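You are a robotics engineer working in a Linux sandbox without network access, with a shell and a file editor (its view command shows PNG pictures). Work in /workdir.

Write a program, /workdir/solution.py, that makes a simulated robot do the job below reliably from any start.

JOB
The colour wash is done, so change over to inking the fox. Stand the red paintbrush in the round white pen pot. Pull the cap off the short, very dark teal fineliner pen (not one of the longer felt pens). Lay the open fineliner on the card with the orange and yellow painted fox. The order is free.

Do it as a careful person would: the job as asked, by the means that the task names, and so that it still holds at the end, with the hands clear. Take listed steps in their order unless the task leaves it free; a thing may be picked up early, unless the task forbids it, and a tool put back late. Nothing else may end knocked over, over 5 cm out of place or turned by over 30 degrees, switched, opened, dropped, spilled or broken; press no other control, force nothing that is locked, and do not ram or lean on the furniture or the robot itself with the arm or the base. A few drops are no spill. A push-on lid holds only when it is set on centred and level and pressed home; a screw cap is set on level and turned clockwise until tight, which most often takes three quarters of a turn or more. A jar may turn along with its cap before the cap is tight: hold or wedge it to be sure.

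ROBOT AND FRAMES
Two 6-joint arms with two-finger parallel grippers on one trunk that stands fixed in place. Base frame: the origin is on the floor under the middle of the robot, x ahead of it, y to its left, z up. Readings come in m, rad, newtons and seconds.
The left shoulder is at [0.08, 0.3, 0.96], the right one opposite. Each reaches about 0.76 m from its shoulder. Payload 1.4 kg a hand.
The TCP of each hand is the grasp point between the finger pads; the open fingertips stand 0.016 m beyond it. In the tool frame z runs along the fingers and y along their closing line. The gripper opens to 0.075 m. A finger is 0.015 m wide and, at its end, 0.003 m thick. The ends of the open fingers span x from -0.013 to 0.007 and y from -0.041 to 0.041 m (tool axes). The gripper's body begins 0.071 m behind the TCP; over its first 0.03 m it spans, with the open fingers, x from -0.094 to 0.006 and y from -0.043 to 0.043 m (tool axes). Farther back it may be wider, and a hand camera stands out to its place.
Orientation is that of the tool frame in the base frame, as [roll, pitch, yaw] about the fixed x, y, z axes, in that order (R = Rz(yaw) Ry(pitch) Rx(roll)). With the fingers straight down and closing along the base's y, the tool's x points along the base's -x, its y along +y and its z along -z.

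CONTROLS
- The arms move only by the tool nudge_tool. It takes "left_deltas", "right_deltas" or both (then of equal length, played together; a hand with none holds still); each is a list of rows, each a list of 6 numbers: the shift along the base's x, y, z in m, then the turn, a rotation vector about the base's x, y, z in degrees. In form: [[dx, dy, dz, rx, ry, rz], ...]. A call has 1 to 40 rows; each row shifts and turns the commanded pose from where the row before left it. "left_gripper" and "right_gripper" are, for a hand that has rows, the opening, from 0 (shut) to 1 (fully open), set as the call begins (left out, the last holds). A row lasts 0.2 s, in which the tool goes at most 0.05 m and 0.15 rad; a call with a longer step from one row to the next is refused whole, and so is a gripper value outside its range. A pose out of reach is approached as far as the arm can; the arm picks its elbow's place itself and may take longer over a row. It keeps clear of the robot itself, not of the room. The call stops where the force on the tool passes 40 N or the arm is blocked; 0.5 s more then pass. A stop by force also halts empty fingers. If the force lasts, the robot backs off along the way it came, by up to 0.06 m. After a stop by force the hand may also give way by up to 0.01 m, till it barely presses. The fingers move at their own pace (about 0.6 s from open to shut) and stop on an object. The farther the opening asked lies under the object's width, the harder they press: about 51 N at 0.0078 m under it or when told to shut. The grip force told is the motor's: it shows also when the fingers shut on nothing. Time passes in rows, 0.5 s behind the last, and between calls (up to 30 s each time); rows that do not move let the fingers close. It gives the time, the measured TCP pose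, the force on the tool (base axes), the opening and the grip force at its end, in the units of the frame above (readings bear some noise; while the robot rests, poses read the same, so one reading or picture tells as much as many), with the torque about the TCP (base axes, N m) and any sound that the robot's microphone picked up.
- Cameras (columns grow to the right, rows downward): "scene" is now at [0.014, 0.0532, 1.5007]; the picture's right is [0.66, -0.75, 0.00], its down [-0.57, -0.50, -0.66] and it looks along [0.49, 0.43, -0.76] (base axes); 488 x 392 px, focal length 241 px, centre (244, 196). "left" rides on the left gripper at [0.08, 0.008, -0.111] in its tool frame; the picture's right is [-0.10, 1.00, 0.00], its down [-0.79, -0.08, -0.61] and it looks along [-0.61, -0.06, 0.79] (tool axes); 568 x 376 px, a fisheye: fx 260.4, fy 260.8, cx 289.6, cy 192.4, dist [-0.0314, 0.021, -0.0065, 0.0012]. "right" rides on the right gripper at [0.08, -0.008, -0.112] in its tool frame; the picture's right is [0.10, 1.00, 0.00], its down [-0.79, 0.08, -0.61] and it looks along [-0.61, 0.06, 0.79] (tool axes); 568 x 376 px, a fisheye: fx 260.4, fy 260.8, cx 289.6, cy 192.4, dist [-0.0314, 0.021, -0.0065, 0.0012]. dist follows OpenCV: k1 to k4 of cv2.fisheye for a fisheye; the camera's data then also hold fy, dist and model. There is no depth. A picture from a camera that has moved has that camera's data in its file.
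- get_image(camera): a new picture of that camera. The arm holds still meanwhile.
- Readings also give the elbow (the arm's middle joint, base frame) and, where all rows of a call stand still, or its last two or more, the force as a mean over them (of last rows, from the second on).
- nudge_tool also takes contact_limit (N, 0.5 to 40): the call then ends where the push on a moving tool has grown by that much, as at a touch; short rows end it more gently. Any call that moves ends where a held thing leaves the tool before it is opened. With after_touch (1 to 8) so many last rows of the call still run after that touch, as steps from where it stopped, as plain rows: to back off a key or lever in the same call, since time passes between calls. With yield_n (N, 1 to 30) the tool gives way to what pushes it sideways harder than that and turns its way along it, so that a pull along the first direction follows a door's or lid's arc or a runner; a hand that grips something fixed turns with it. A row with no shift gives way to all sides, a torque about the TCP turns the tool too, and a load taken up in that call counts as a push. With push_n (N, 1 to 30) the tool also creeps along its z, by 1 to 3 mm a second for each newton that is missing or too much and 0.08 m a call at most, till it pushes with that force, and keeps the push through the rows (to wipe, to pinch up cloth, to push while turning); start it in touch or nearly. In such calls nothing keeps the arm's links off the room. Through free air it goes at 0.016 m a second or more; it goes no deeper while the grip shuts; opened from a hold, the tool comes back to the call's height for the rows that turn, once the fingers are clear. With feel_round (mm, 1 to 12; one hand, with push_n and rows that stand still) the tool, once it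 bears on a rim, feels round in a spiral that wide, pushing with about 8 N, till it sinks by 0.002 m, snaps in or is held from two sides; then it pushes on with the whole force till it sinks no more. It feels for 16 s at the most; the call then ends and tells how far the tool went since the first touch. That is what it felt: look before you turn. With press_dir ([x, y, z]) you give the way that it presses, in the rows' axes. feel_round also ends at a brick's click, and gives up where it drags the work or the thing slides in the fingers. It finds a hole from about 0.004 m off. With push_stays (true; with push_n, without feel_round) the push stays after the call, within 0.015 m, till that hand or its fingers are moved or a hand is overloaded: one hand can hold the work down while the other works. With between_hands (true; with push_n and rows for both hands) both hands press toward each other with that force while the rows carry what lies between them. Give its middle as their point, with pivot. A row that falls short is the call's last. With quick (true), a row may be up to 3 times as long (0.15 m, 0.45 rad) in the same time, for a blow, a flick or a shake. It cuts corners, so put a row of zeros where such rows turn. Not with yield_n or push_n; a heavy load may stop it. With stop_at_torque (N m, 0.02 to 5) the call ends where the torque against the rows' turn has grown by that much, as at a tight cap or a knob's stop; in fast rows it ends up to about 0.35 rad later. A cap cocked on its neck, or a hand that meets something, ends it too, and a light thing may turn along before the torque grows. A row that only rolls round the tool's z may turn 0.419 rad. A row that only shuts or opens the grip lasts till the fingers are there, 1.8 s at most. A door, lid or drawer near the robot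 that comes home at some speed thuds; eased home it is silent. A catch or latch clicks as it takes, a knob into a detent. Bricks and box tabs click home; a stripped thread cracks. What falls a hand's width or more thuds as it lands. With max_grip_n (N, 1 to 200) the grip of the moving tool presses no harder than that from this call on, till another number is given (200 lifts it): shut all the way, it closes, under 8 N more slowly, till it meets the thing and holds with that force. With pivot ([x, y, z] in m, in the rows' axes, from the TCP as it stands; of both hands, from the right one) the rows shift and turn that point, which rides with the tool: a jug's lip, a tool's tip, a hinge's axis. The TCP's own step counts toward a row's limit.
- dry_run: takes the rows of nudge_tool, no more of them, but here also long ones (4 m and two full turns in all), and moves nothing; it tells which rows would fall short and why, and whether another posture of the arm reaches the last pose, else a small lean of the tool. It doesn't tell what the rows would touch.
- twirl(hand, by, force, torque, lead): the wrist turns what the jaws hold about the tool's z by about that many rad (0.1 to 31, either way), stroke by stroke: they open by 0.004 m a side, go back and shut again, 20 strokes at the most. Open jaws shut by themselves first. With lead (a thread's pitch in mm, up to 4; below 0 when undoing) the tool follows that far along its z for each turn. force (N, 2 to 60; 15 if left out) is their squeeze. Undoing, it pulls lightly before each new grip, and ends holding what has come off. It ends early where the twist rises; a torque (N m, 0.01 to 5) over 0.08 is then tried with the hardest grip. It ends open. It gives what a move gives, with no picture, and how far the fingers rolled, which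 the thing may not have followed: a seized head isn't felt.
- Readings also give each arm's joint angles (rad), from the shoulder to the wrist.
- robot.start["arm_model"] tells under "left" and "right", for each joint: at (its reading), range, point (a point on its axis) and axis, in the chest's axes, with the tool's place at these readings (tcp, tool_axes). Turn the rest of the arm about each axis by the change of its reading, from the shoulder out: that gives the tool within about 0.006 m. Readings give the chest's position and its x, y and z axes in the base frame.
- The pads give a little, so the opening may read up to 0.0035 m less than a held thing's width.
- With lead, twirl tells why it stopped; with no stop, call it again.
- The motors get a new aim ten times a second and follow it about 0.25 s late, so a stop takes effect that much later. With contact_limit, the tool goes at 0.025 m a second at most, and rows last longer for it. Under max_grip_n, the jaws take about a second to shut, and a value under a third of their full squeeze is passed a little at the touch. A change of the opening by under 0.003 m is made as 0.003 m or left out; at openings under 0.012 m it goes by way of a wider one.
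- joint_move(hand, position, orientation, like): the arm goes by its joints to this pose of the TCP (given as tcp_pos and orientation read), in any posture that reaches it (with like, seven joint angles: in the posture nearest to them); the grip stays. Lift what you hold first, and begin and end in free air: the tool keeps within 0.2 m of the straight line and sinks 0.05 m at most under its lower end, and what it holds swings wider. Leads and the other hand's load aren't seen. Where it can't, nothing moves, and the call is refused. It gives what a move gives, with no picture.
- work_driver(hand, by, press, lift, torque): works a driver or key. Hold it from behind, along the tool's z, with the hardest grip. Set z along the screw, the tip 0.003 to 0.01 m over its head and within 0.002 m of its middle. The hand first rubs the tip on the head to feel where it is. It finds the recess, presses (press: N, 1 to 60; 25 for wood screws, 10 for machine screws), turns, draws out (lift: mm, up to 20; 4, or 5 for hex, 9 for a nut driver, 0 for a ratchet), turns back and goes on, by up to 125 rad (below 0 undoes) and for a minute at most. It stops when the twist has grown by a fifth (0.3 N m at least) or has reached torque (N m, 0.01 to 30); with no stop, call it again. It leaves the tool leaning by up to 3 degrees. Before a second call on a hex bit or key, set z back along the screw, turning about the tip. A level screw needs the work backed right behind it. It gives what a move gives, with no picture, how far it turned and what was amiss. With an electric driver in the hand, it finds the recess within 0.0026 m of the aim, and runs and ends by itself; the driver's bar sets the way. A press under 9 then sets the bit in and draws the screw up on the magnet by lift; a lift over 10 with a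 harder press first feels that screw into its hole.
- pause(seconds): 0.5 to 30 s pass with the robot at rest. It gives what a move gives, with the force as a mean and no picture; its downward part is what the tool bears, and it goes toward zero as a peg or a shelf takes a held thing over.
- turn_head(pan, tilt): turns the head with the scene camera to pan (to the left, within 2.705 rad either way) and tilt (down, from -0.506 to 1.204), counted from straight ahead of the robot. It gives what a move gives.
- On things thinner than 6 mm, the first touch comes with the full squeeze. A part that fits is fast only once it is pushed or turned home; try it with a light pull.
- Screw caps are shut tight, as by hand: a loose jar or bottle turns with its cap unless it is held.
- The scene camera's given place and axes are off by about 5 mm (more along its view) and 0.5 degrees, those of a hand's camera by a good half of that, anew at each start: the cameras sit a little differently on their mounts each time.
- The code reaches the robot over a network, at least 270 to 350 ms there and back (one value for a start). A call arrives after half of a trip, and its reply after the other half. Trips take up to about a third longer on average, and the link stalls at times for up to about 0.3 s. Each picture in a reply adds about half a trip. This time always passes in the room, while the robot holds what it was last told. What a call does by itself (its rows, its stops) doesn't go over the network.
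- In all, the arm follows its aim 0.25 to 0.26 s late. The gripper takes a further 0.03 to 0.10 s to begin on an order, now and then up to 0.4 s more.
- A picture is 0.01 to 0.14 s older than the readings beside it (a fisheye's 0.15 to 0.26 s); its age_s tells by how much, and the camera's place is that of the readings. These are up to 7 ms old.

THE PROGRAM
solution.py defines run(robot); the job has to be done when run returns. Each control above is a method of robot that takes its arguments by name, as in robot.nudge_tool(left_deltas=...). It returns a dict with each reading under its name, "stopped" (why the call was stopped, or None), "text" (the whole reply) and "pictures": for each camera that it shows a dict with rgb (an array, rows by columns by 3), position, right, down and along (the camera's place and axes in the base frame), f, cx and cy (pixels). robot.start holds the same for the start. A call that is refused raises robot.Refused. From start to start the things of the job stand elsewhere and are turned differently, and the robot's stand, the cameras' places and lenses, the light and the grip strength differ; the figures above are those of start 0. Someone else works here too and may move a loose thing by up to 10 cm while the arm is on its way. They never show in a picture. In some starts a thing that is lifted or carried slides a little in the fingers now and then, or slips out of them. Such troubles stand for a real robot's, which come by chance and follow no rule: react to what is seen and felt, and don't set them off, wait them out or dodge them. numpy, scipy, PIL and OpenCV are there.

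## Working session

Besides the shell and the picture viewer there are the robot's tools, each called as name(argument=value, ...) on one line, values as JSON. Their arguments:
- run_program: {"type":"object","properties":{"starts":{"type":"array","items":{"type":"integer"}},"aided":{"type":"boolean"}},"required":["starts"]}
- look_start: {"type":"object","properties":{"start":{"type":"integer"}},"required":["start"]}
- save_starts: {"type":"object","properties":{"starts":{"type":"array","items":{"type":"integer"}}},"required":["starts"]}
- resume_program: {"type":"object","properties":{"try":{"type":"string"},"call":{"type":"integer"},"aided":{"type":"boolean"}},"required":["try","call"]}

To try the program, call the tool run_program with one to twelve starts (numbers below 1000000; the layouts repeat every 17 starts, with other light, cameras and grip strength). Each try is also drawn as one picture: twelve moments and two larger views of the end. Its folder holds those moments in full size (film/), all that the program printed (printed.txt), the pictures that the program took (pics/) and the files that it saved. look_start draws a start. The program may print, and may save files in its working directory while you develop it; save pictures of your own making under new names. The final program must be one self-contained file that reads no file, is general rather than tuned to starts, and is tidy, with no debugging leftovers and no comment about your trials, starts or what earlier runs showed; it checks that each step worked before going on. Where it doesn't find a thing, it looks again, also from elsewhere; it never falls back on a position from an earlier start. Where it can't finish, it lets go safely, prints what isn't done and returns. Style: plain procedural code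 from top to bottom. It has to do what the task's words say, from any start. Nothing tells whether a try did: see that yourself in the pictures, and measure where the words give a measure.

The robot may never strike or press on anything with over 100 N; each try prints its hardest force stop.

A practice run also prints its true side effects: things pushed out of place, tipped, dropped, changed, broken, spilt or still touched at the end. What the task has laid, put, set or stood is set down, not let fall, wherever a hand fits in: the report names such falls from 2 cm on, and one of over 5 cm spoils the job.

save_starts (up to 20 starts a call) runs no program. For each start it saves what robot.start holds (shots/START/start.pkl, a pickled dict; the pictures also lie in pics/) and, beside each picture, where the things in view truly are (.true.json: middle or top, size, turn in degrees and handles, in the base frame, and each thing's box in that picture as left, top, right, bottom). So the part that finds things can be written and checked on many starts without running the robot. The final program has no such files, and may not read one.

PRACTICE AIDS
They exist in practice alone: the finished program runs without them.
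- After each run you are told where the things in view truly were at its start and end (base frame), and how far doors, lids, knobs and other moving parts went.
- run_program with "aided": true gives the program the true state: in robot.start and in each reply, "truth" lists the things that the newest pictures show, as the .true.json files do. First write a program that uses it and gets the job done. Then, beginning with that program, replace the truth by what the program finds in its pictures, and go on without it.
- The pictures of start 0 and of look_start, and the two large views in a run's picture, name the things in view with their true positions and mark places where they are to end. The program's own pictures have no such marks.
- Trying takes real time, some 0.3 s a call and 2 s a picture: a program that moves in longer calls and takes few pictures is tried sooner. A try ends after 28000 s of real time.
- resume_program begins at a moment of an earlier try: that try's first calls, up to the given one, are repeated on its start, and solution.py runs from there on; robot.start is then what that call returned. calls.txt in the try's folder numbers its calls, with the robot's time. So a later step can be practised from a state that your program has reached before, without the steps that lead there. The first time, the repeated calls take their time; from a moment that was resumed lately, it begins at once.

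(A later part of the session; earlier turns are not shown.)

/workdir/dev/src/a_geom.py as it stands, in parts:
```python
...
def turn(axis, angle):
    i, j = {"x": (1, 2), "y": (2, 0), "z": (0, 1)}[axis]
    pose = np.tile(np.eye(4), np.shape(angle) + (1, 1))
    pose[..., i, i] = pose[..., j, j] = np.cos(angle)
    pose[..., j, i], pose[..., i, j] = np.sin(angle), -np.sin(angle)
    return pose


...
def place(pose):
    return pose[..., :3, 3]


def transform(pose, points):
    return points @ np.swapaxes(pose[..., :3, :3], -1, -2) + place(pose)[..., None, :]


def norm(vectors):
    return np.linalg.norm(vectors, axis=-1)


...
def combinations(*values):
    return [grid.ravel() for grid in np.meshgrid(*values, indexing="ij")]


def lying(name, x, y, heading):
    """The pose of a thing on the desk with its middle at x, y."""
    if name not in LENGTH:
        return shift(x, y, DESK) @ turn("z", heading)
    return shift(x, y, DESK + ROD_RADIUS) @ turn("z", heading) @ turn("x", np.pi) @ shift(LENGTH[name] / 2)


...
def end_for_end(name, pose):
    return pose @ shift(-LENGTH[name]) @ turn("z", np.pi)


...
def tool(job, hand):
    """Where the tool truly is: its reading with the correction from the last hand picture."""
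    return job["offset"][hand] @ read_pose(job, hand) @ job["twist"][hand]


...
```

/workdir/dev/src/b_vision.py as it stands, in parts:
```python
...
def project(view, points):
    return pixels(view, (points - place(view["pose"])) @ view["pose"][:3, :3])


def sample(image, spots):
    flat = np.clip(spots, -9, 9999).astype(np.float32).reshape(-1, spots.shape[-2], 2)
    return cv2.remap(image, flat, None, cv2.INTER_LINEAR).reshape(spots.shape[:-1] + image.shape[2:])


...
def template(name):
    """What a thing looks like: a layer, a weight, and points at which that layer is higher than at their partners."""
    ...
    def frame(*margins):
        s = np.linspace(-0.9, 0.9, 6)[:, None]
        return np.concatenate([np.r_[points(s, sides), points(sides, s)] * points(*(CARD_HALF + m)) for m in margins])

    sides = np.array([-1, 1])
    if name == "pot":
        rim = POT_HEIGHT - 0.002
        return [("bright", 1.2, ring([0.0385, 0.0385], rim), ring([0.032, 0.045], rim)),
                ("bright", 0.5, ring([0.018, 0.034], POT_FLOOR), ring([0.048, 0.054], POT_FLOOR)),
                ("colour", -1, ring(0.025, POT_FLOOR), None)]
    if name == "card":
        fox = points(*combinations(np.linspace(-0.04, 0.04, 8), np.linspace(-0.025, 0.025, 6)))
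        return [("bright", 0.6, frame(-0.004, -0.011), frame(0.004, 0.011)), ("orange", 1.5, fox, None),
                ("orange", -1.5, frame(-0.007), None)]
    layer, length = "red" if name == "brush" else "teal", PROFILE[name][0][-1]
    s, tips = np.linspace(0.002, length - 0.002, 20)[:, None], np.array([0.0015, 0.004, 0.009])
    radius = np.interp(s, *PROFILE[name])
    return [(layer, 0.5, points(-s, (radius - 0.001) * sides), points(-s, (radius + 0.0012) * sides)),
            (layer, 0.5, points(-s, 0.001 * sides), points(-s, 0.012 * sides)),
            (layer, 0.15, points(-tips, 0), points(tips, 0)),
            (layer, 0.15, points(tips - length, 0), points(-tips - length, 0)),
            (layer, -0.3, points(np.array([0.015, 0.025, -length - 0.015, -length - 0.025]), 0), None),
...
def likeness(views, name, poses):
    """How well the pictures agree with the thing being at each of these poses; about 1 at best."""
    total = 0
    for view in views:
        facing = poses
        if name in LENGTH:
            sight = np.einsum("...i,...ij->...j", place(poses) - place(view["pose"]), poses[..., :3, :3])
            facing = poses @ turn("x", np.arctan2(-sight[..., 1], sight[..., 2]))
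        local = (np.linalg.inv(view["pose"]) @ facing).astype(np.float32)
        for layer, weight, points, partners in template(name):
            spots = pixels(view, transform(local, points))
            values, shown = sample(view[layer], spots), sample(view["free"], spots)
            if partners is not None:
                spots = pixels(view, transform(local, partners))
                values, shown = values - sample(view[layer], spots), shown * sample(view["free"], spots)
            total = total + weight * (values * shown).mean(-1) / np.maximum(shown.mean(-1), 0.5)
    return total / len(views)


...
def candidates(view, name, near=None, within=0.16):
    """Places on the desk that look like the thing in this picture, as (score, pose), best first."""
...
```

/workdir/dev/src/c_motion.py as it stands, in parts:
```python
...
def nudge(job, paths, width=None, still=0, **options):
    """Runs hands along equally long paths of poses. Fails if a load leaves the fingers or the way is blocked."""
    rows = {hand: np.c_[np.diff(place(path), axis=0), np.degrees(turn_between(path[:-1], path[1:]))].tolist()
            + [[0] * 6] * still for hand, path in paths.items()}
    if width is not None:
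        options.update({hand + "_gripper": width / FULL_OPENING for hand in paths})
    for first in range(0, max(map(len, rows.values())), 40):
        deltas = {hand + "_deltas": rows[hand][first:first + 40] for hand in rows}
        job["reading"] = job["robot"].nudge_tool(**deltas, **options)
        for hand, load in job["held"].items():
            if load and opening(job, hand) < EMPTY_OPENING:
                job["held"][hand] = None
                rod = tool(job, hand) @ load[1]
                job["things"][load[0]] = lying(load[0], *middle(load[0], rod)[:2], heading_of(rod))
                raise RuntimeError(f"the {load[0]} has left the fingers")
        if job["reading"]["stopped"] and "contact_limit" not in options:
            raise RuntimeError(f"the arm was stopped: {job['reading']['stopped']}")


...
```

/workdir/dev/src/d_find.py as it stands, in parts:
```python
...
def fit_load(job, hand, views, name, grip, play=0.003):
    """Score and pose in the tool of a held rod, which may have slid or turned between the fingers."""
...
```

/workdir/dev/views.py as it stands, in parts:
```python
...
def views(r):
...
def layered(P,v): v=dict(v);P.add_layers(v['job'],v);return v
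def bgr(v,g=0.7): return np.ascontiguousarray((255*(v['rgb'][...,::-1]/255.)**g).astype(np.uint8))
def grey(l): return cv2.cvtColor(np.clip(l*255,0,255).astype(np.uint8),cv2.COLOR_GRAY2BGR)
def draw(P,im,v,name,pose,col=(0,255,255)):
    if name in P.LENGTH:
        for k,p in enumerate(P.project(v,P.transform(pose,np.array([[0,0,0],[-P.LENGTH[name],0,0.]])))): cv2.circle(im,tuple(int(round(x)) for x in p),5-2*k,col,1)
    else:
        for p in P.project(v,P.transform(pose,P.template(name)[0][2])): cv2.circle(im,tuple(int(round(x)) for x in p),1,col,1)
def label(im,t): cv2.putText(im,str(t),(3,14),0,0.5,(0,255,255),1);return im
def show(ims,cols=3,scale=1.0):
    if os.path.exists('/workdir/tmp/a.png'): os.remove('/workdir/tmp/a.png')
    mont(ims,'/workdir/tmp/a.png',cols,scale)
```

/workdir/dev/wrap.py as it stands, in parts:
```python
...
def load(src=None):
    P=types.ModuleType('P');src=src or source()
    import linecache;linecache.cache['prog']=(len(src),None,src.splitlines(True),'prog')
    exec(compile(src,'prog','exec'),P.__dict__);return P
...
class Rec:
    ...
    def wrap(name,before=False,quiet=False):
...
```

```bash
cd /workdir && sed -n '/PICK_UP  pen/,/DO_BRUSH/p' runs/008_start0/dbg.txt | sed -e 's/ x\[[^]]*\] z\[[^]]*\]>/>/g' -e 's/nudge_tool //' -e 's/  */ /g' | cut -c1-200
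```

```text
 PICK_UP pen plan_on_card
 #13 t24 l n10 d[-157 105 100] p[0.1748 0.4731 1.0134] F[2. 2. 2.] w36.0 
 plan_pick pen plan_on_card -> (left, <[-0.0704 0. -0.01 ]>) 
 #14 t27 l n10 d[ 172 -95 -115] p[0.3466 0.3775 0.9022] F[-1. 1. 2.] w36.0 g36 
 look left -> #15 sure off[-8.1 -3.7 -6.6] tw[-1.2 1.8 -0.1] at <[0.3385 0.3738 0.8956]> 
 look scene -> #16 
 spot (view:scene, view:left) pot -> True [0.4151 0.2731] h0 scores [1.02, 1.28] true [0.425, 0.274] yaw -20.0 
 spot (view:left) pen -> True [0.3322 0.3663] h-135 scores [0.68] true [0.342, 0.37] yaw -45.0 
 #17 t31 l n6 d[ 2 1 -86] p[0.3497 0.3781 0.8159] F[-2. 1. 2.] w36.0 
 look left -> #18 sure off[-7.8 -4.3 -4.8] tw[-1.3 1.8 -0.3] at <[0.3419 0.3738 0.8111]> 
 spot (view:left) pen -> True [0.3322 0.3663] h-136 scores [0.68] true [0.342, 0.37] yaw -45.0 
 #19 t34 l n4 d[ -1 1 -24] p[0.3498 0.3791 0.7921] F[-0. 1. 2.] w36.0 
 look left -> #20 sure off[-7.9 -5.3 -4.3] tw[-1.2 1.7 -0.1] at <[0.3419 0.3738 0.7878]> 
 spot (view:left) pen -> True [0.3324 0.3665] h-136 scores [0.59] true [0.342, 0.37] yaw -45.0 
 #21 t36 l n2 d[ -1 1 -10] p[0.3486 0.3792 0.7816] F[ 1. -1. 1.] w36.0 
 #22 t38 l n4 d[0 0 0] p[0.3483 0.379 0.7811] F[0. 0. 2.] w18.0 g18 
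 #23 t39 l n1 d[ 1 1 -5] p[0.3482 0.3793 0.7797] F[-3. -2. 8.] w18.0 
 #24 t41 l n4 d[0 0 0] p[0.3481 0.3799 0.7799] F[-4. -2. 8.] w8.4 g0 
 #25 t42 l n4 d[ 0 0 30] p[0.3444 0.3795 0.7994] F[-1. -1. -3.] w8.4 
 #26 t45 l n9 d[ 0 0 106] p[0.345 0.3803 0.9049] F[ 0. -1. -2.] w8.4 
 PULL_CAP left
 look left -> #27 sure off[-7.6 -5. -7. ] tw[-1.1 1.9 0. ] at <[0.3374 0.3753 0.8979]> 
 fit_load left (view:left) pen 0.003 -> (0.820, <[ 0.0688 0. -0.0148]>) 
 measure_load left (view:left) -> <[0.2878 0.3275 0.8836]> mid [0.3296 0.368 0.8859] true [0.339, 0.371, 0.889] tilt 89 yaw -46.0 
 fit_load left (view:left) pen -> (0.823, <[ 0.0683 0. -0.0134]>) 
 fit_load left (view:left) open pen -> (0.791, <[ 0.0686 -0.0008 -0.0097]>) 
 fit_load left (view:left) pen -> (0.857, <[-0.0396 -0.0004 0.0279]>) 
 lead_end left view:left -> tail 
 plan_pull left -> (2.445, <[0.28 0.32 0.92]>, <[-0.0069 -0.0044 -0. ]>) 
 #28 t48 l n7 d[ 0 -16 32] p[0.3469 0.365 0.9408] F[3. 2. 1.] w8.4 
 look left -> #29 sure off[-5.5 -6.9 -8.3] tw[-0.7 2.2 -1.7] at <[0.3414 0.3581 0.9325]> 
 #30 t56 r n31 d[129 728 -60] p[0.3023 0.2548 0.9623] F[-4. -6. -0.] w36.0 g36 
 look left -> #31 sure off[-5.3 -6.7 -8.3] tw[-0.7 2.2 -1.8] at <[0.3413 0.3583 0.9323]> 
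 look right -> #32 sure off[ 1.9 -12.1 -24.6] tw[ 2.7 1.5 -0.8] at <[0.3042 0.2427 0.9377]> 
 fit_load left (view:left, view:right) pen 0.003 -> (0.529, <[ 0.0687 0.0002 -0.018 ]>) 
 measure_load left (view:left, view:right) -> <[0.2834 0.3177 0.9262]> mid [0.3333 0.3477 0.9241] true [0.344, 0.35, 0.926] tilt 86 yaw -58.0 
 #33 t60 r n8 d[-9 54 3] p[0.2924 0.3108 0.9692] F[ -8. -12. 0.] w36.0 
 #34 t62 r n2 d[ 0 -2 -4] p[0.2922 0.3097 0.9653] F[-1. -4. 0.] w36.0 
 look left -> #35 sure off[-4.9 -6.4 -7.7] tw[-0.7 2.3 -1.9] at <[0.3416 0.3586 0.9328]> 
 look right -> #36 sure off[ 3.2 -8.3 -28.3] tw[ 4. 1.3 -0.6] at <[0.2954 0.3014 0.937 ]> 
 fit_load left (view:left, view:right) pen 0.003 -> (0.469, <[ 0.0695 0.0015 -0.0199]>) 
 measure_load left (view:left, view:right) -> <[0.2815 0.3187 0.9275]> mid [0.3318 0.3478 0.9235] true [0.344, 0.35, 0.926] tilt 86 yaw -58.0 
 #37 t65 r n4 d[-6 18 -8] p[0.2863 0.3264 0.9578] F[-4. -9. -1.] w36.0 
 look left -> #38 sure off[-4.8 -6.2 -7.5] tw[-0.7 2.4 -1.9] at <[0.3416 0.3588 0.933 ]> 
 look right -> #39 sure off[ 3.9 -9.1 -28.7] tw[ 4.2 1.2 -0.6] at <[0.2902 0.3173 0.9291]> 
 fit_load left (view:left, view:right) pen 0.003 -> (0.409, <[ 0.0699 0.0019 -0.0196]>) 
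 measure_load left (view:left, view:right) -> <[0.2812 0.3189 0.9273]> mid [0.332 0.3468 0.9211] true [0.343, 0.35, 0.926] tilt 86 yaw -58.0 
 #40 t67 r n2 d[-1 2 0] p[0.2866 0.3277 0.9565] F[ -8. -13. -1.] w36.0 
 #41 t69 r n4 d[0 0 0] p[0.2855 0.3284 0.9575] F[-1. -3. 0.] w8.8 g0 
 #42 t72 l n9 d[26 14 -3] p[0.3509 0.3555 0.9302] F[-7. -8. -1.] w8.4 r n9 d[-26 -14 3] p[0.2845 0.32 0.9555] F[ 9. 11. -1.] w8.8 
 #43 t74 l n9 d[26 14 -3] p[0.396 0.3905 0.9346] F[-3. -4. -0.] w8.8 r n9 d[-26 -14 3] p[0.2351 0.3021 0.9499] F[2. 6. 0.] w8.8 ('TEXT', ['heard: pop'])
 look left -> #44 sure off[-6.2 -7.9 -8.1] tw[-0.6 2.3 -1.7] at <[0.3898 0.3826 0.9265]> 
 look right -> #45 sure off[ 3.1 -8.4 -30.2] tw[ 4.5 1. -0.9] at <[0.2382 0.2937 0.9197]> 
 fit_load left (view:left, view:right) open pen 0.003 -> (0.385, <[ 0.0583 -0.0002 -0.0103]>) 
 measure_load left (view:left, view:right) -> <[0.3431 0.3472 0.9178]> mid [0.39 0.3739 0.915 ] true [0.393, 0.374, 0.92] tilt 88 yaw -58.0 
 PUT_ON_DESK right
 plan_on_desk right (cap, <[0.0079 0. 0.0018]>) -> (1.913, <[ 0.5751 -0.0298 0.7801]>) q[0.43 0.98 1.14 0.46 0.03 0.86] 
 #46 t81 r n18 d[ 337 -324 -23] p[ 0.5692 -0.0231 0.9409] F[-12. -5. 0.] w8.8 
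 look scene -> #47 
 look right -> #48 sure off[-12.7 -3.6 -17.5] tw[ 3.2 2.1 -2.8] at <[ 0.5565 -0.0267 0.9234]> 
 spot (view:scene, view:right) pot -> True [0.415 0.2722] h0 scores [1.07, 0.0] true [0.425, 0.274] yaw -20.0 
 LOWER right plan_on_desk
 plan_on_desk right (cap, <[0.0079 0. 0.0018]>) -> (1.108, <[ 0.5755 -0.0282 0.7801]>) q[ 0.47 1.03 1.09 0.5 -0.2 1.22] 
 #49 t84 r n5 d[ 19 -1 -27] p[ 0.5888 -0.0259 0.9152] F[-7. -5. 0.] w8.8 
 #50 t86 r n6 d[ -1 1 -88] p[ 0.5911 -0.0237 0.8305] F[-6. -3. 1.] w8.8 
 look right -> #51 sure off[-12.5 -7.5 -15.7] tw[ 3.8 0.7 -3.6] at <[ 0.5786 -0.0312 0.8148]> 
 #52 t88 r n4 d[ -3 3 -23] p[ 0.5884 -0.0213 0.808 ] F[ 0. -1. 2.] w8.8 
 #53 t90 r n5 d[ 0 1 -12] p[ 0.5871 -0.0205 0.7949] F[-3. -2. 2.] w8.8 
 LET_GO right
 #54 t92 r n4 d[0 0 0] p[ 0.5874 -0.0203 0.795 ] F[-2. -0. 1.] w18.0 g18 
 #55 t94 r n6 d[-23 -1 48] p[ 0.5626 -0.021 0.8277] F[ 5. 3. -1.] w18.0 
 #56 t96 r n8 d[ 0 0 91] p[ 0.5606 -0.0217 0.9204] F[-7. -5. -3.] w18.0 
 #57 t104 r n35 d[-391 -449 94] p[ 0.1703 -0.47 1.0222] F[ 3. -1. 2.] w18.0 
 look scene -> #58 
 spot (view:scene) card -> True [0.5961 0.4889] h45 scores [0.87] true [0.608, 0.495] yaw -47.0 
 plan_on_card left (open pen, <[ 0.0583 -0.0002 -0.0103]>) -> (0.272, <[0.595 0.4949 0.7802]>) q[ 0.43 1.04 1.11 0.43 -0.14 -0.45] 
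 #59 t109 l n15 d[204 111 -30] p[0.6011 0.5063 0.9105] F[-10. -4. -2.] w8.4 
 look left -> #60 sure off[ -8.8 -7.2 -10.8] tw[-1.2 2.9 -1.1] at <[0.5923 0.4991 0.8997]> 
 look scene -> #61 
 spot (view:left, view:scene) card -> True [0.5752 0.4729] h43 scores [1.18, 0.53] true [0.608, 0.495] yaw -47.0 
 LOWER left plan_on_card
 plan_on_card left (open pen, <[ 0.0583 -0.0002 -0.0103]>) -> (0.069, <[0.5767 0.4771 0.7791]>) q[ 0.38 1. 1.14 0.5 -0.08 -0.24] 
 #62 t115 l n17 d[-16 -22 -1] p[0.5863 0.485 0.9086] F[-7. -3. -2.] w8.4 
 #63 t117 l n6 d[ -1 -1 -89] p[0.588 0.4859 0.825 ] F[-0. 1. 2.] w8.4 
 look left -> #64 UNSURE off[ -8.8 -7.2 -10.8] tw[-1.2 2.9 -1.1] at <[0.5792 0.4787 0.8142]> 
 #65 t119 l n4 d[ -2 -2 -23] p[0.5854 0.4837 0.8012] F[1. 1. 1.] w8.4 
 #66 t121 l n4 d[ 0 1 -11] p[0.5851 0.4836 0.7891] F[-0. 0. 2.] w8.4 
 LET_GO left
 #67 t122 l n4 d[0 0 0] p[0.5844 0.4836 0.7878] F[-4. -1. 1.] w18.4 g18 
 #68 t124 l n6 d[-21 -4 49] p[0.564 0.4773 0.8235] F[10. 3. -0.] w18.4 
 #69 t127 l n7 d[ 0 0 90] p[0.5624 0.4762 0.9084] F[-1. -1. -2.] w18.4 
 #70 t131 l n18 d[-393 -5 106] p[0.172 0.4735 1.0266] F[4. 2. 3.] w18.4 
 #71 t136 l n18 d[ 363 -10 -115] p[0.532 0.4624 0.9154] F[4. 2. 1.] w35.6 g36 
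 look left -> #72 sure off[-10.2 -7.1 -7.7] tw[-0.2 2.6 -0.7] at <[0.5218 0.4553 0.9077]> 
DO_BRUSH 
```

View /workdir/runs/008_start0/film.png

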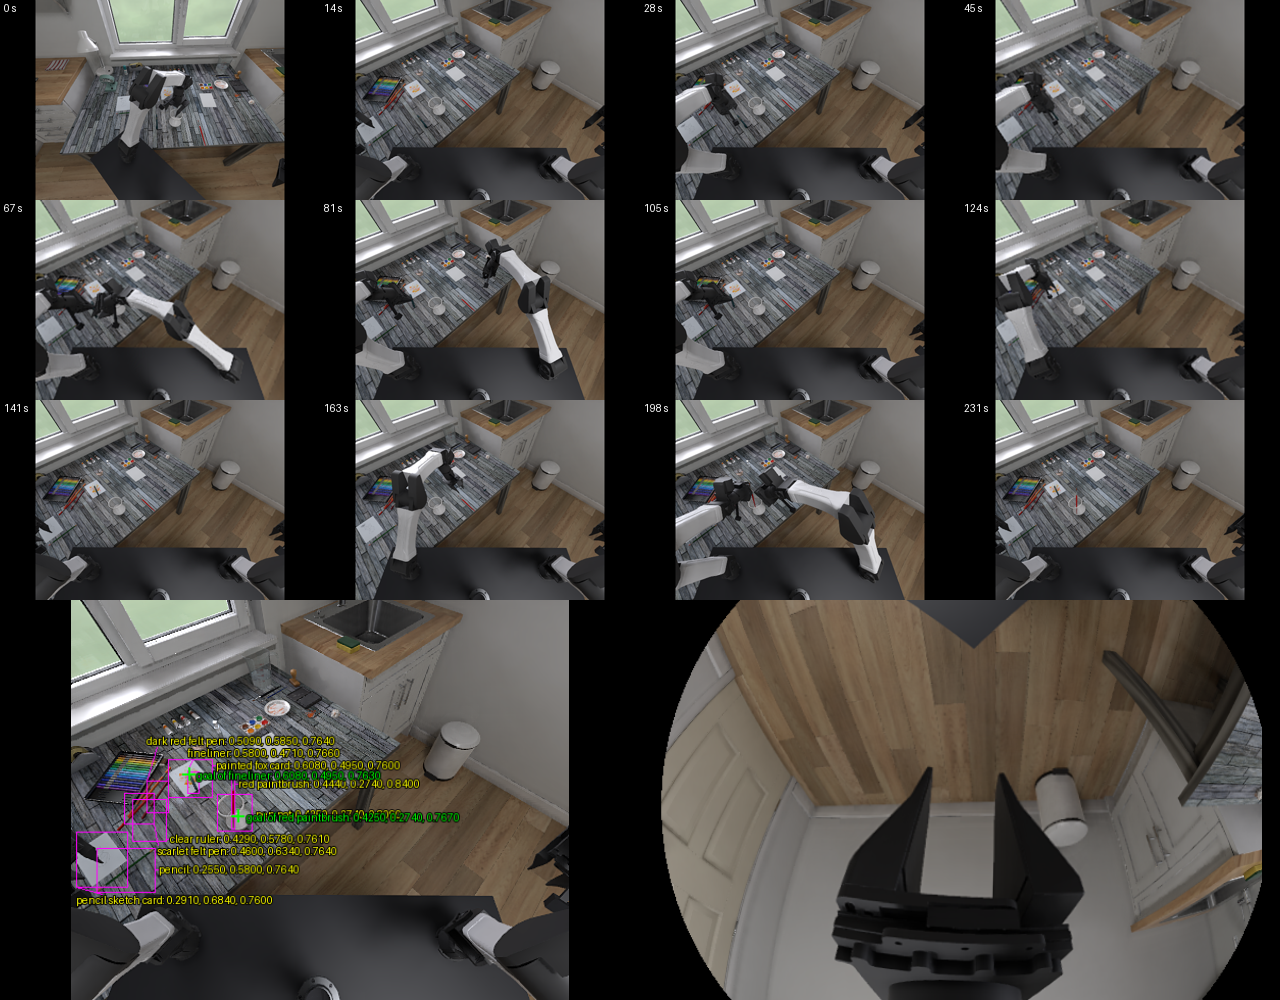

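```bash
cd /workdir/dev && python3 - <<'EOF'
from views import *
P=wrap.load();V=views('008_0');ims=[]
for n in (27,38,39,44,45,60,64,72):
    v=layered(P,V[n]);im=bgr(v);im[v['free']==0]=im[v['free']==0]*[1.5,0.8,0.8]
    if n>=60: draw(P,im,v,'card',P.lying('card',0.5961,0.4889,np.radians(45)))
    ims.append(label(im[:320,40:530].copy(),n))
ims.append(grey(layered(P,V[60])['orange'])[:320,40:530])
show(ims,3,1.0)
EOF
```

```text
(no output)
```

View /workdir/tmp/a.png

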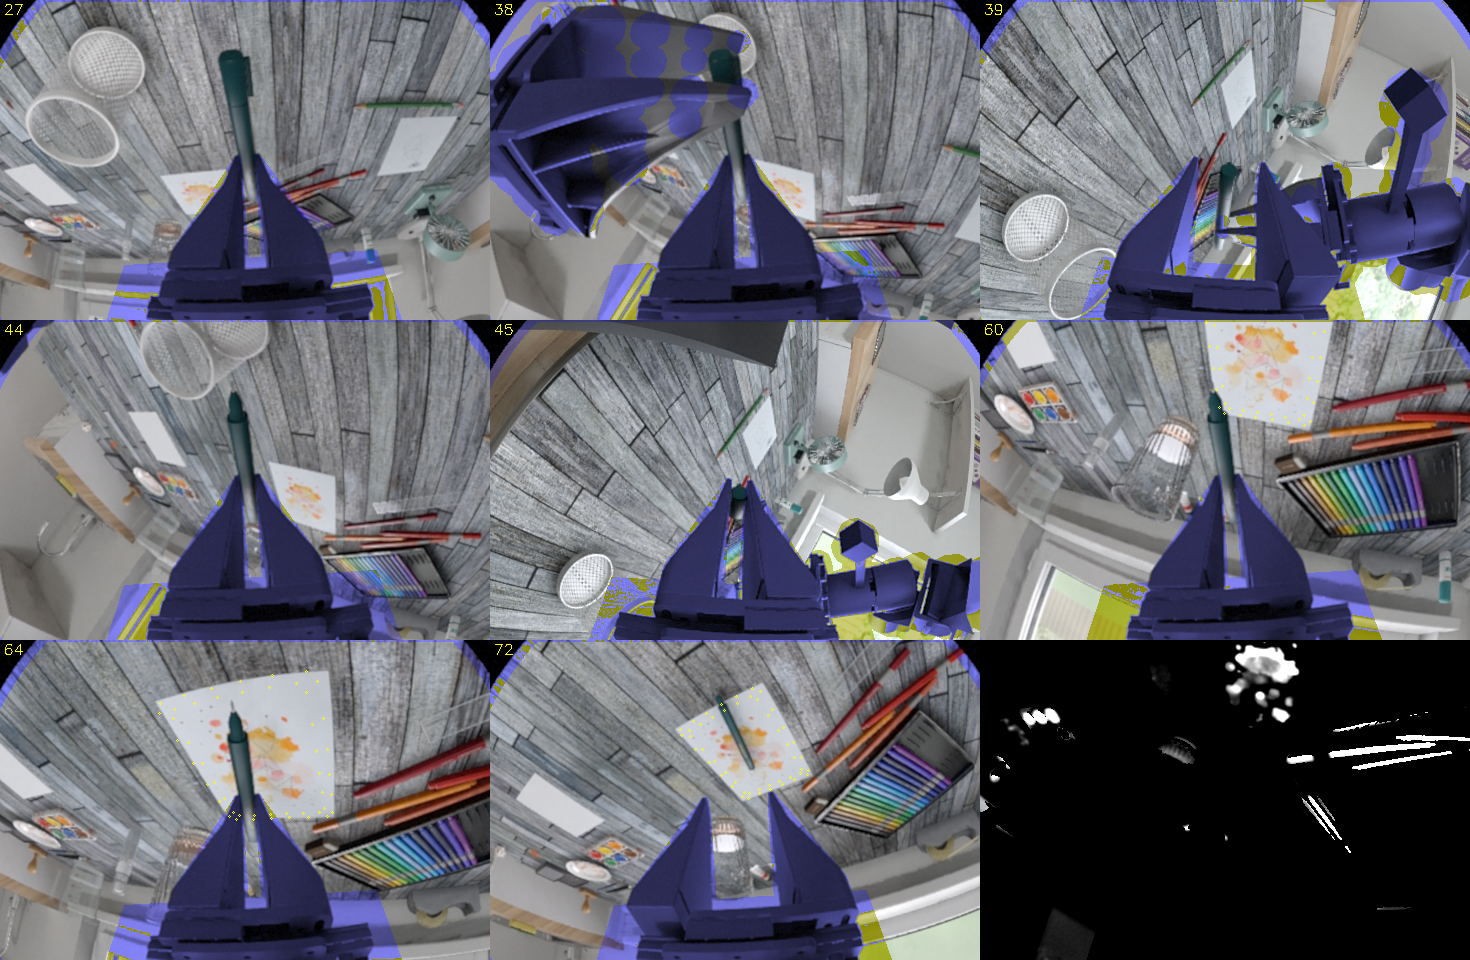

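```bash
cd /workdir && python3 - <<'EOF'
p='dev/src/b_vision.py';s=open(p).read()
s=s.replace('''        return [("bright", 0.6, frame(-0.004, -0.011), frame(0.004, 0.011)), ("orange", 1.5, fox, None),
                ("orange", -1.5, frame(-0.007), None)]''','''        return [("bright", 1, frame(-0.003, -0.01), frame(0.003, 0.01)), ("orange", 8, fox, None)]''')
s=s.replace('''        for layer, weight, points, partners in template(name):
            spots''','''        terms = []
        for layer, weight, points, partners in template(name):
            spots''').replace('''            total = total + weight * (values * shown).mean(-1) / np.maximum(shown.mean(-1), 0.5)
''','''            terms.append(weight * (values * shown).mean(-1) / np.maximum(shown.mean(-1), 0.5))
        total = total + (terms[0] * np.minimum(terms[1], 1) if name == "card" else sum(terms))
''')
s+='''

def end_thickness(view, pen):
    """How thick the pen is at its lead end, as a share of its barrel: the cap is thicker, tail and nib are thinner."""
    sight = (place(pen) - place(view["pose"])) @ pen[:3, :3]
    facing = pen @ turn("x", np.arctan2(-sight[1], sight[2]))
    widths = []
    for first, last in ((0.004, 0.011), (0.028, 0.04)):
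        grid = np.stack(combinations(-np.linspace(first, last, 10), np.linspace(-0.01, 0.01, 101), [0]), -1)
        across = sample(view["teal"], project(view, transform(facing, grid))).reshape(10, -1).mean(0)
        widths.append(np.ptp(np.flatnonzero(across >= (across.max() + across.min()) / 2)) + 1)
    return widths[0] / widths[1]
'''
open(p,'w').write(s)
EOF
cd dev && cat > t3.py <<'EOF'
from views import *
P=wrap.load()
def prof(v,pen):
    sight=(P.place(pen)-P.place(v['pose']))@pen[:3,:3];f=pen@P.turn('x',np.arctan2(-sight[1],sight[2]));W=[]
    for s in (1,3,5,8,11,14,17,21,26,35,50,65,80,90,98,104,110,114):
        g=np.stack(P.combinations(-np.linspace(s-1,s+1,5)/1000,np.linspace(-0.01,0.01,101),[0]),-1);a=P.sample(v['teal'],P.project(v,P.transform(f,g))).reshape(5,-1).mean(0)
        W.append(np.ptp(np.flatnonzero(a>=a.max()/2))*2 if a.max()>0.15 else 0)
    return np.array(W)
for r in sys.argv[1:]:
    V=views(r)
    for n,v in V.items():
        if v['camera']=='scene': continue
        j=v['job'];h=v['camera'];L=j['held'][h]
        if L and 'pen' in L[0]:
            v=layered(P,v);sc,g=P.fit_load(j,h,[v],*L);p=P.tool(j,h)@g;print(r,n,'held',L[0],f'{sc:.2f} {P.end_thickness(v,p):.2f}',prof(v,p))
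        elif not any(j['held'].values()):
            v=layered(P,v);c=np.array(v['truth']['fineliner']['centre']);name='pen' if 'open pen' not in j['things'] else 'open pen'
            if P.norm(P.place(P.tool(j,h))[:2]-c[:2])>0.12: continue
            sc,p=P.candidates(v,name,c)[0];q=P.end_for_end(name,p);a,b=P.end_thickness(v,p),P.end_thickness(v,q)
            print(r,n,'desk',name,f'{sc:.2f} {a:.2f} {b:.2f}',prof(v,p if (a>b)==(name=='pen') else q))
EOF
python3 t3.py 008_0 008_9 008_10
```

```text
008_0 12 desk pen 0.76 1.24 2.53 [ 26  74  70  72  72  70  70  74  24  26  76  76  80  78 106 102 102  82]
008_0 15 desk pen 0.85 1.00 0.95 [ 0  0  0  0  0  0  0  0  0  0  0 70 82 80 80 78 74 78]
008_0 18 desk pen 0.73 1.00 0.93 [  0   0   0   0   0   0   0   0   0   0 110 110  84  82  78  78  76  38]
008_0 20 desk pen 0.60 1.38 1.31 [ 72  72  30  28  26  22  22  22  22  22  30  80  84  82 110 108 108  74]
008_0 27 held pen 0.82 1.36 [ 68  86 110 112 112 110 108 106  82  80  34  26  16  16  10  20  60   0]
008_0 29 held pen 0.77 1.33 [ 70  86 112 112 110 108 108 100  84  86  86  24   0  16  14  20  58   0]
008_0 31 held pen 0.80 1.33 [ 76  88 114 112 112 112 104 106  84  84  84  30   0  16  12  16  56   0]
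008_0 35 held pen 0.73 1.33 [ 68  84 110 112 108 106 104 102  84  84  82  24   0  74  14  18  54   0]
008_0 38 held pen 0.49 1.67 [ 74  88 110 108 104  88  14   0   0   0  26  26   0  16  12  18  32   0]
008_0 44 held open pen 0.70 0.60 [24 36 44 48 58 78 84 82 82 80 78 24 18 16 16 24 30  0]
008_0 60 held open pen 0.84 1.08 [30 42 48 48 66 80 54 52 50 40 34 20 16 18 22 46  0  0]
008_0 64 held open pen 0.78 0.66 [26 40 44 46 56 72 74 74 72 72 74 18 74 76 62 56  0  0]
008_0 72 desk open pen 0.57 2.50 0.68 [36 44 48 44 48 66 70 70 70 72 48 24 18 58 52 46  0  0]
008_9 12 desk pen 0.90 1.22 0.98 [ 94 102 108 112 112 114 118 110  88  92  90  90  88  42  86  84  78  76]
008_9 15 desk pen 0.94 1.28 0.91 [ 92 108 112 114 118 116 120 112  90  94  84  86  84  84  84  80  76  66]
008_9 18 desk pen 0.94 1.30 0.89 [ 82 108 116 116 116 118 116 118  90  90  88  88  88  86  84  82  74  74]
008_9 20 desk pen 0.93 2.30 0.96 [  0   0   0   0   0   0   0   0   0   0 116 110  90  88  86  86  88  86]
008_9 27 held pen 1.11 1.30 [ 92 112 118 118 120 118 118 118  92  90  88  84  64  68  74  22  16  62]
008_9 29 held pen 1.02 1.07 [94 96 92 94 92 90 92 92 92 90 86 68 68 14 70 76 68 62]
008_9 31 held pen 1.05 1.09 [ 88  96  94  94  96  94 112  96  94  86  84  74  64  72  70  74  70  64]
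008_9 34 held pen 0.92 1.09 [ 92  96  96  96  94  92  96 112  92  86  84  80  64  70  70  74  68  68]
008_9 41 held pen 0.52 0.53 [70 64 40  0  0  0  0  0  0 88 84 76 68 62 72 76 72 70]
008_9 45 held open pen 0.96 0.64 [26 40 50 54 52 58 92 88 86 84 78 62 68 74 70 60  0  0]
008_9 61 held open pen 1.18 0.63 [28 40 52 52 50 82 88 86 84 70 68 64 22 42 42 42 12  0]
008_9 65 held open pen 1.11 0.64 [24 36 48 48 50 76 78 78 84 74 62 66 24 44 40 42  0  0]
008_9 73 desk open pen 0.85 0.59 0.88 [22 30 36 32 32 64 74 70 56 60 66 46 50 60 36 38  0  0]
008_10 12 desk pen 1.02 1.26 0.95 [ 82  92 110 112 112 112 112 112  88  90  84  86  84  80  84  80  76  70]
008_10 15 desk pen 0.96 1.00 1.00 [88 84 86 88 86 84 88 86 88 88 90  0  0  0  0  0  0  0]
008_10 19 desk pen 0.79 0.96 1.74 [  0   0   0   0   0   0   0   0   0   0 116  90  88  86  84  84  84  82]
008_10 21 desk pen 0.65 2.41 1.32 [ 72  74  32  28  30  30  26  28  28  30  86  84  86  88 116 114 114 112]
008_10 28 held pen 0.88 1.33 [ 74  92 120 120 120 122 120 118  92  88  86  34  18  14  68  10  58   0]
008_10 30 held pen 0.83 1.68 [ 62  86  98 124 116 114 112 108  78  68  62  54   0   0  10  42  42  48]
008_10 32 held pen 0.84 1.72 [ 62  84  96 122 114 112 110 110  76  68  64  66   0  12  10  44  48  44]
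008_10 35 held pen 0.84 1.71 [ 58  84  94 110 110 110 106 104  72  64  62  62  14  12   8  42  42  48]
008_10 38 held pen 0.61 1.04 [ 64  82  92 106 106 102  16   0   0   0  62  62  36  10   8  38  44  48]
008_10 44 held open pen 0.88 0.76 [26 36 50 50 48 82 76 68 64 62 54 60  0 42 42 46  0  0]
008_10 60 held open pen 0.87 0.66 [20 32 38 44 44 72 68 70 68 66 70 58  0 46 30  0  0  0]
008_10 65 held open pen 0.82 0.72 [26 34 40 44 42 76 66 66 64 62 64 60  0 52 52 52 46 14]
008_10 73 desk open pen 0.65 0.57 1.40 [22 20 20 22 28 36 40 40 40 40 36 38 36 42 50 48 34  0]
```

```bash
cd /workdir/dev && cat > t4.py <<'EOF'
from views import *
P=wrap.load();ims=[]
def strip(v,pen):
    sight=(P.place(pen)-P.place(v['pose']))@pen[:3,:3];f=pen@P.turn('x',np.arctan2(-sight[1],sight[2]))
    g=np.stack(P.combinations(-np.linspace(-0.01,0.125,271),np.linspace(-0.012,0.012,49),[0]),-1);u=P.project(v,P.transform(f,g)).reshape(271,49,2)
    return np.hstack([P.sample(bgr(v),u),grey(P.sample(v['teal'],u)),grey(P.sample(v['teal'],u)*2.5),np.full((271,6,3),200,np.uint8)])
if __name__=='__main__':
  for r,ns in (('008_0',(12,20,27,44,60,72)),('008_10',(12,21,28,32,44,73)),('008_9',(12,27,29,45,61,73))):
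    V=views(r)
    for n in ns:
        v=layered(P,V[n]);j=v['job'];h=v['camera'];L=j['held'][h]
        p=P.tool(j,h)@P.fit_load(j,h,[v],*L)[1] if L else P.candidates(v,'pen' if n<70 else 'open pen',np.array(v['truth']['fineliner']['centre']))[0][1]
        ims.append(label(strip(v,p),f'{r[4:]}:{n}'))
  show(ims,6,1.4)
EOF
python3 t4.py
```

```text
(no output)
```

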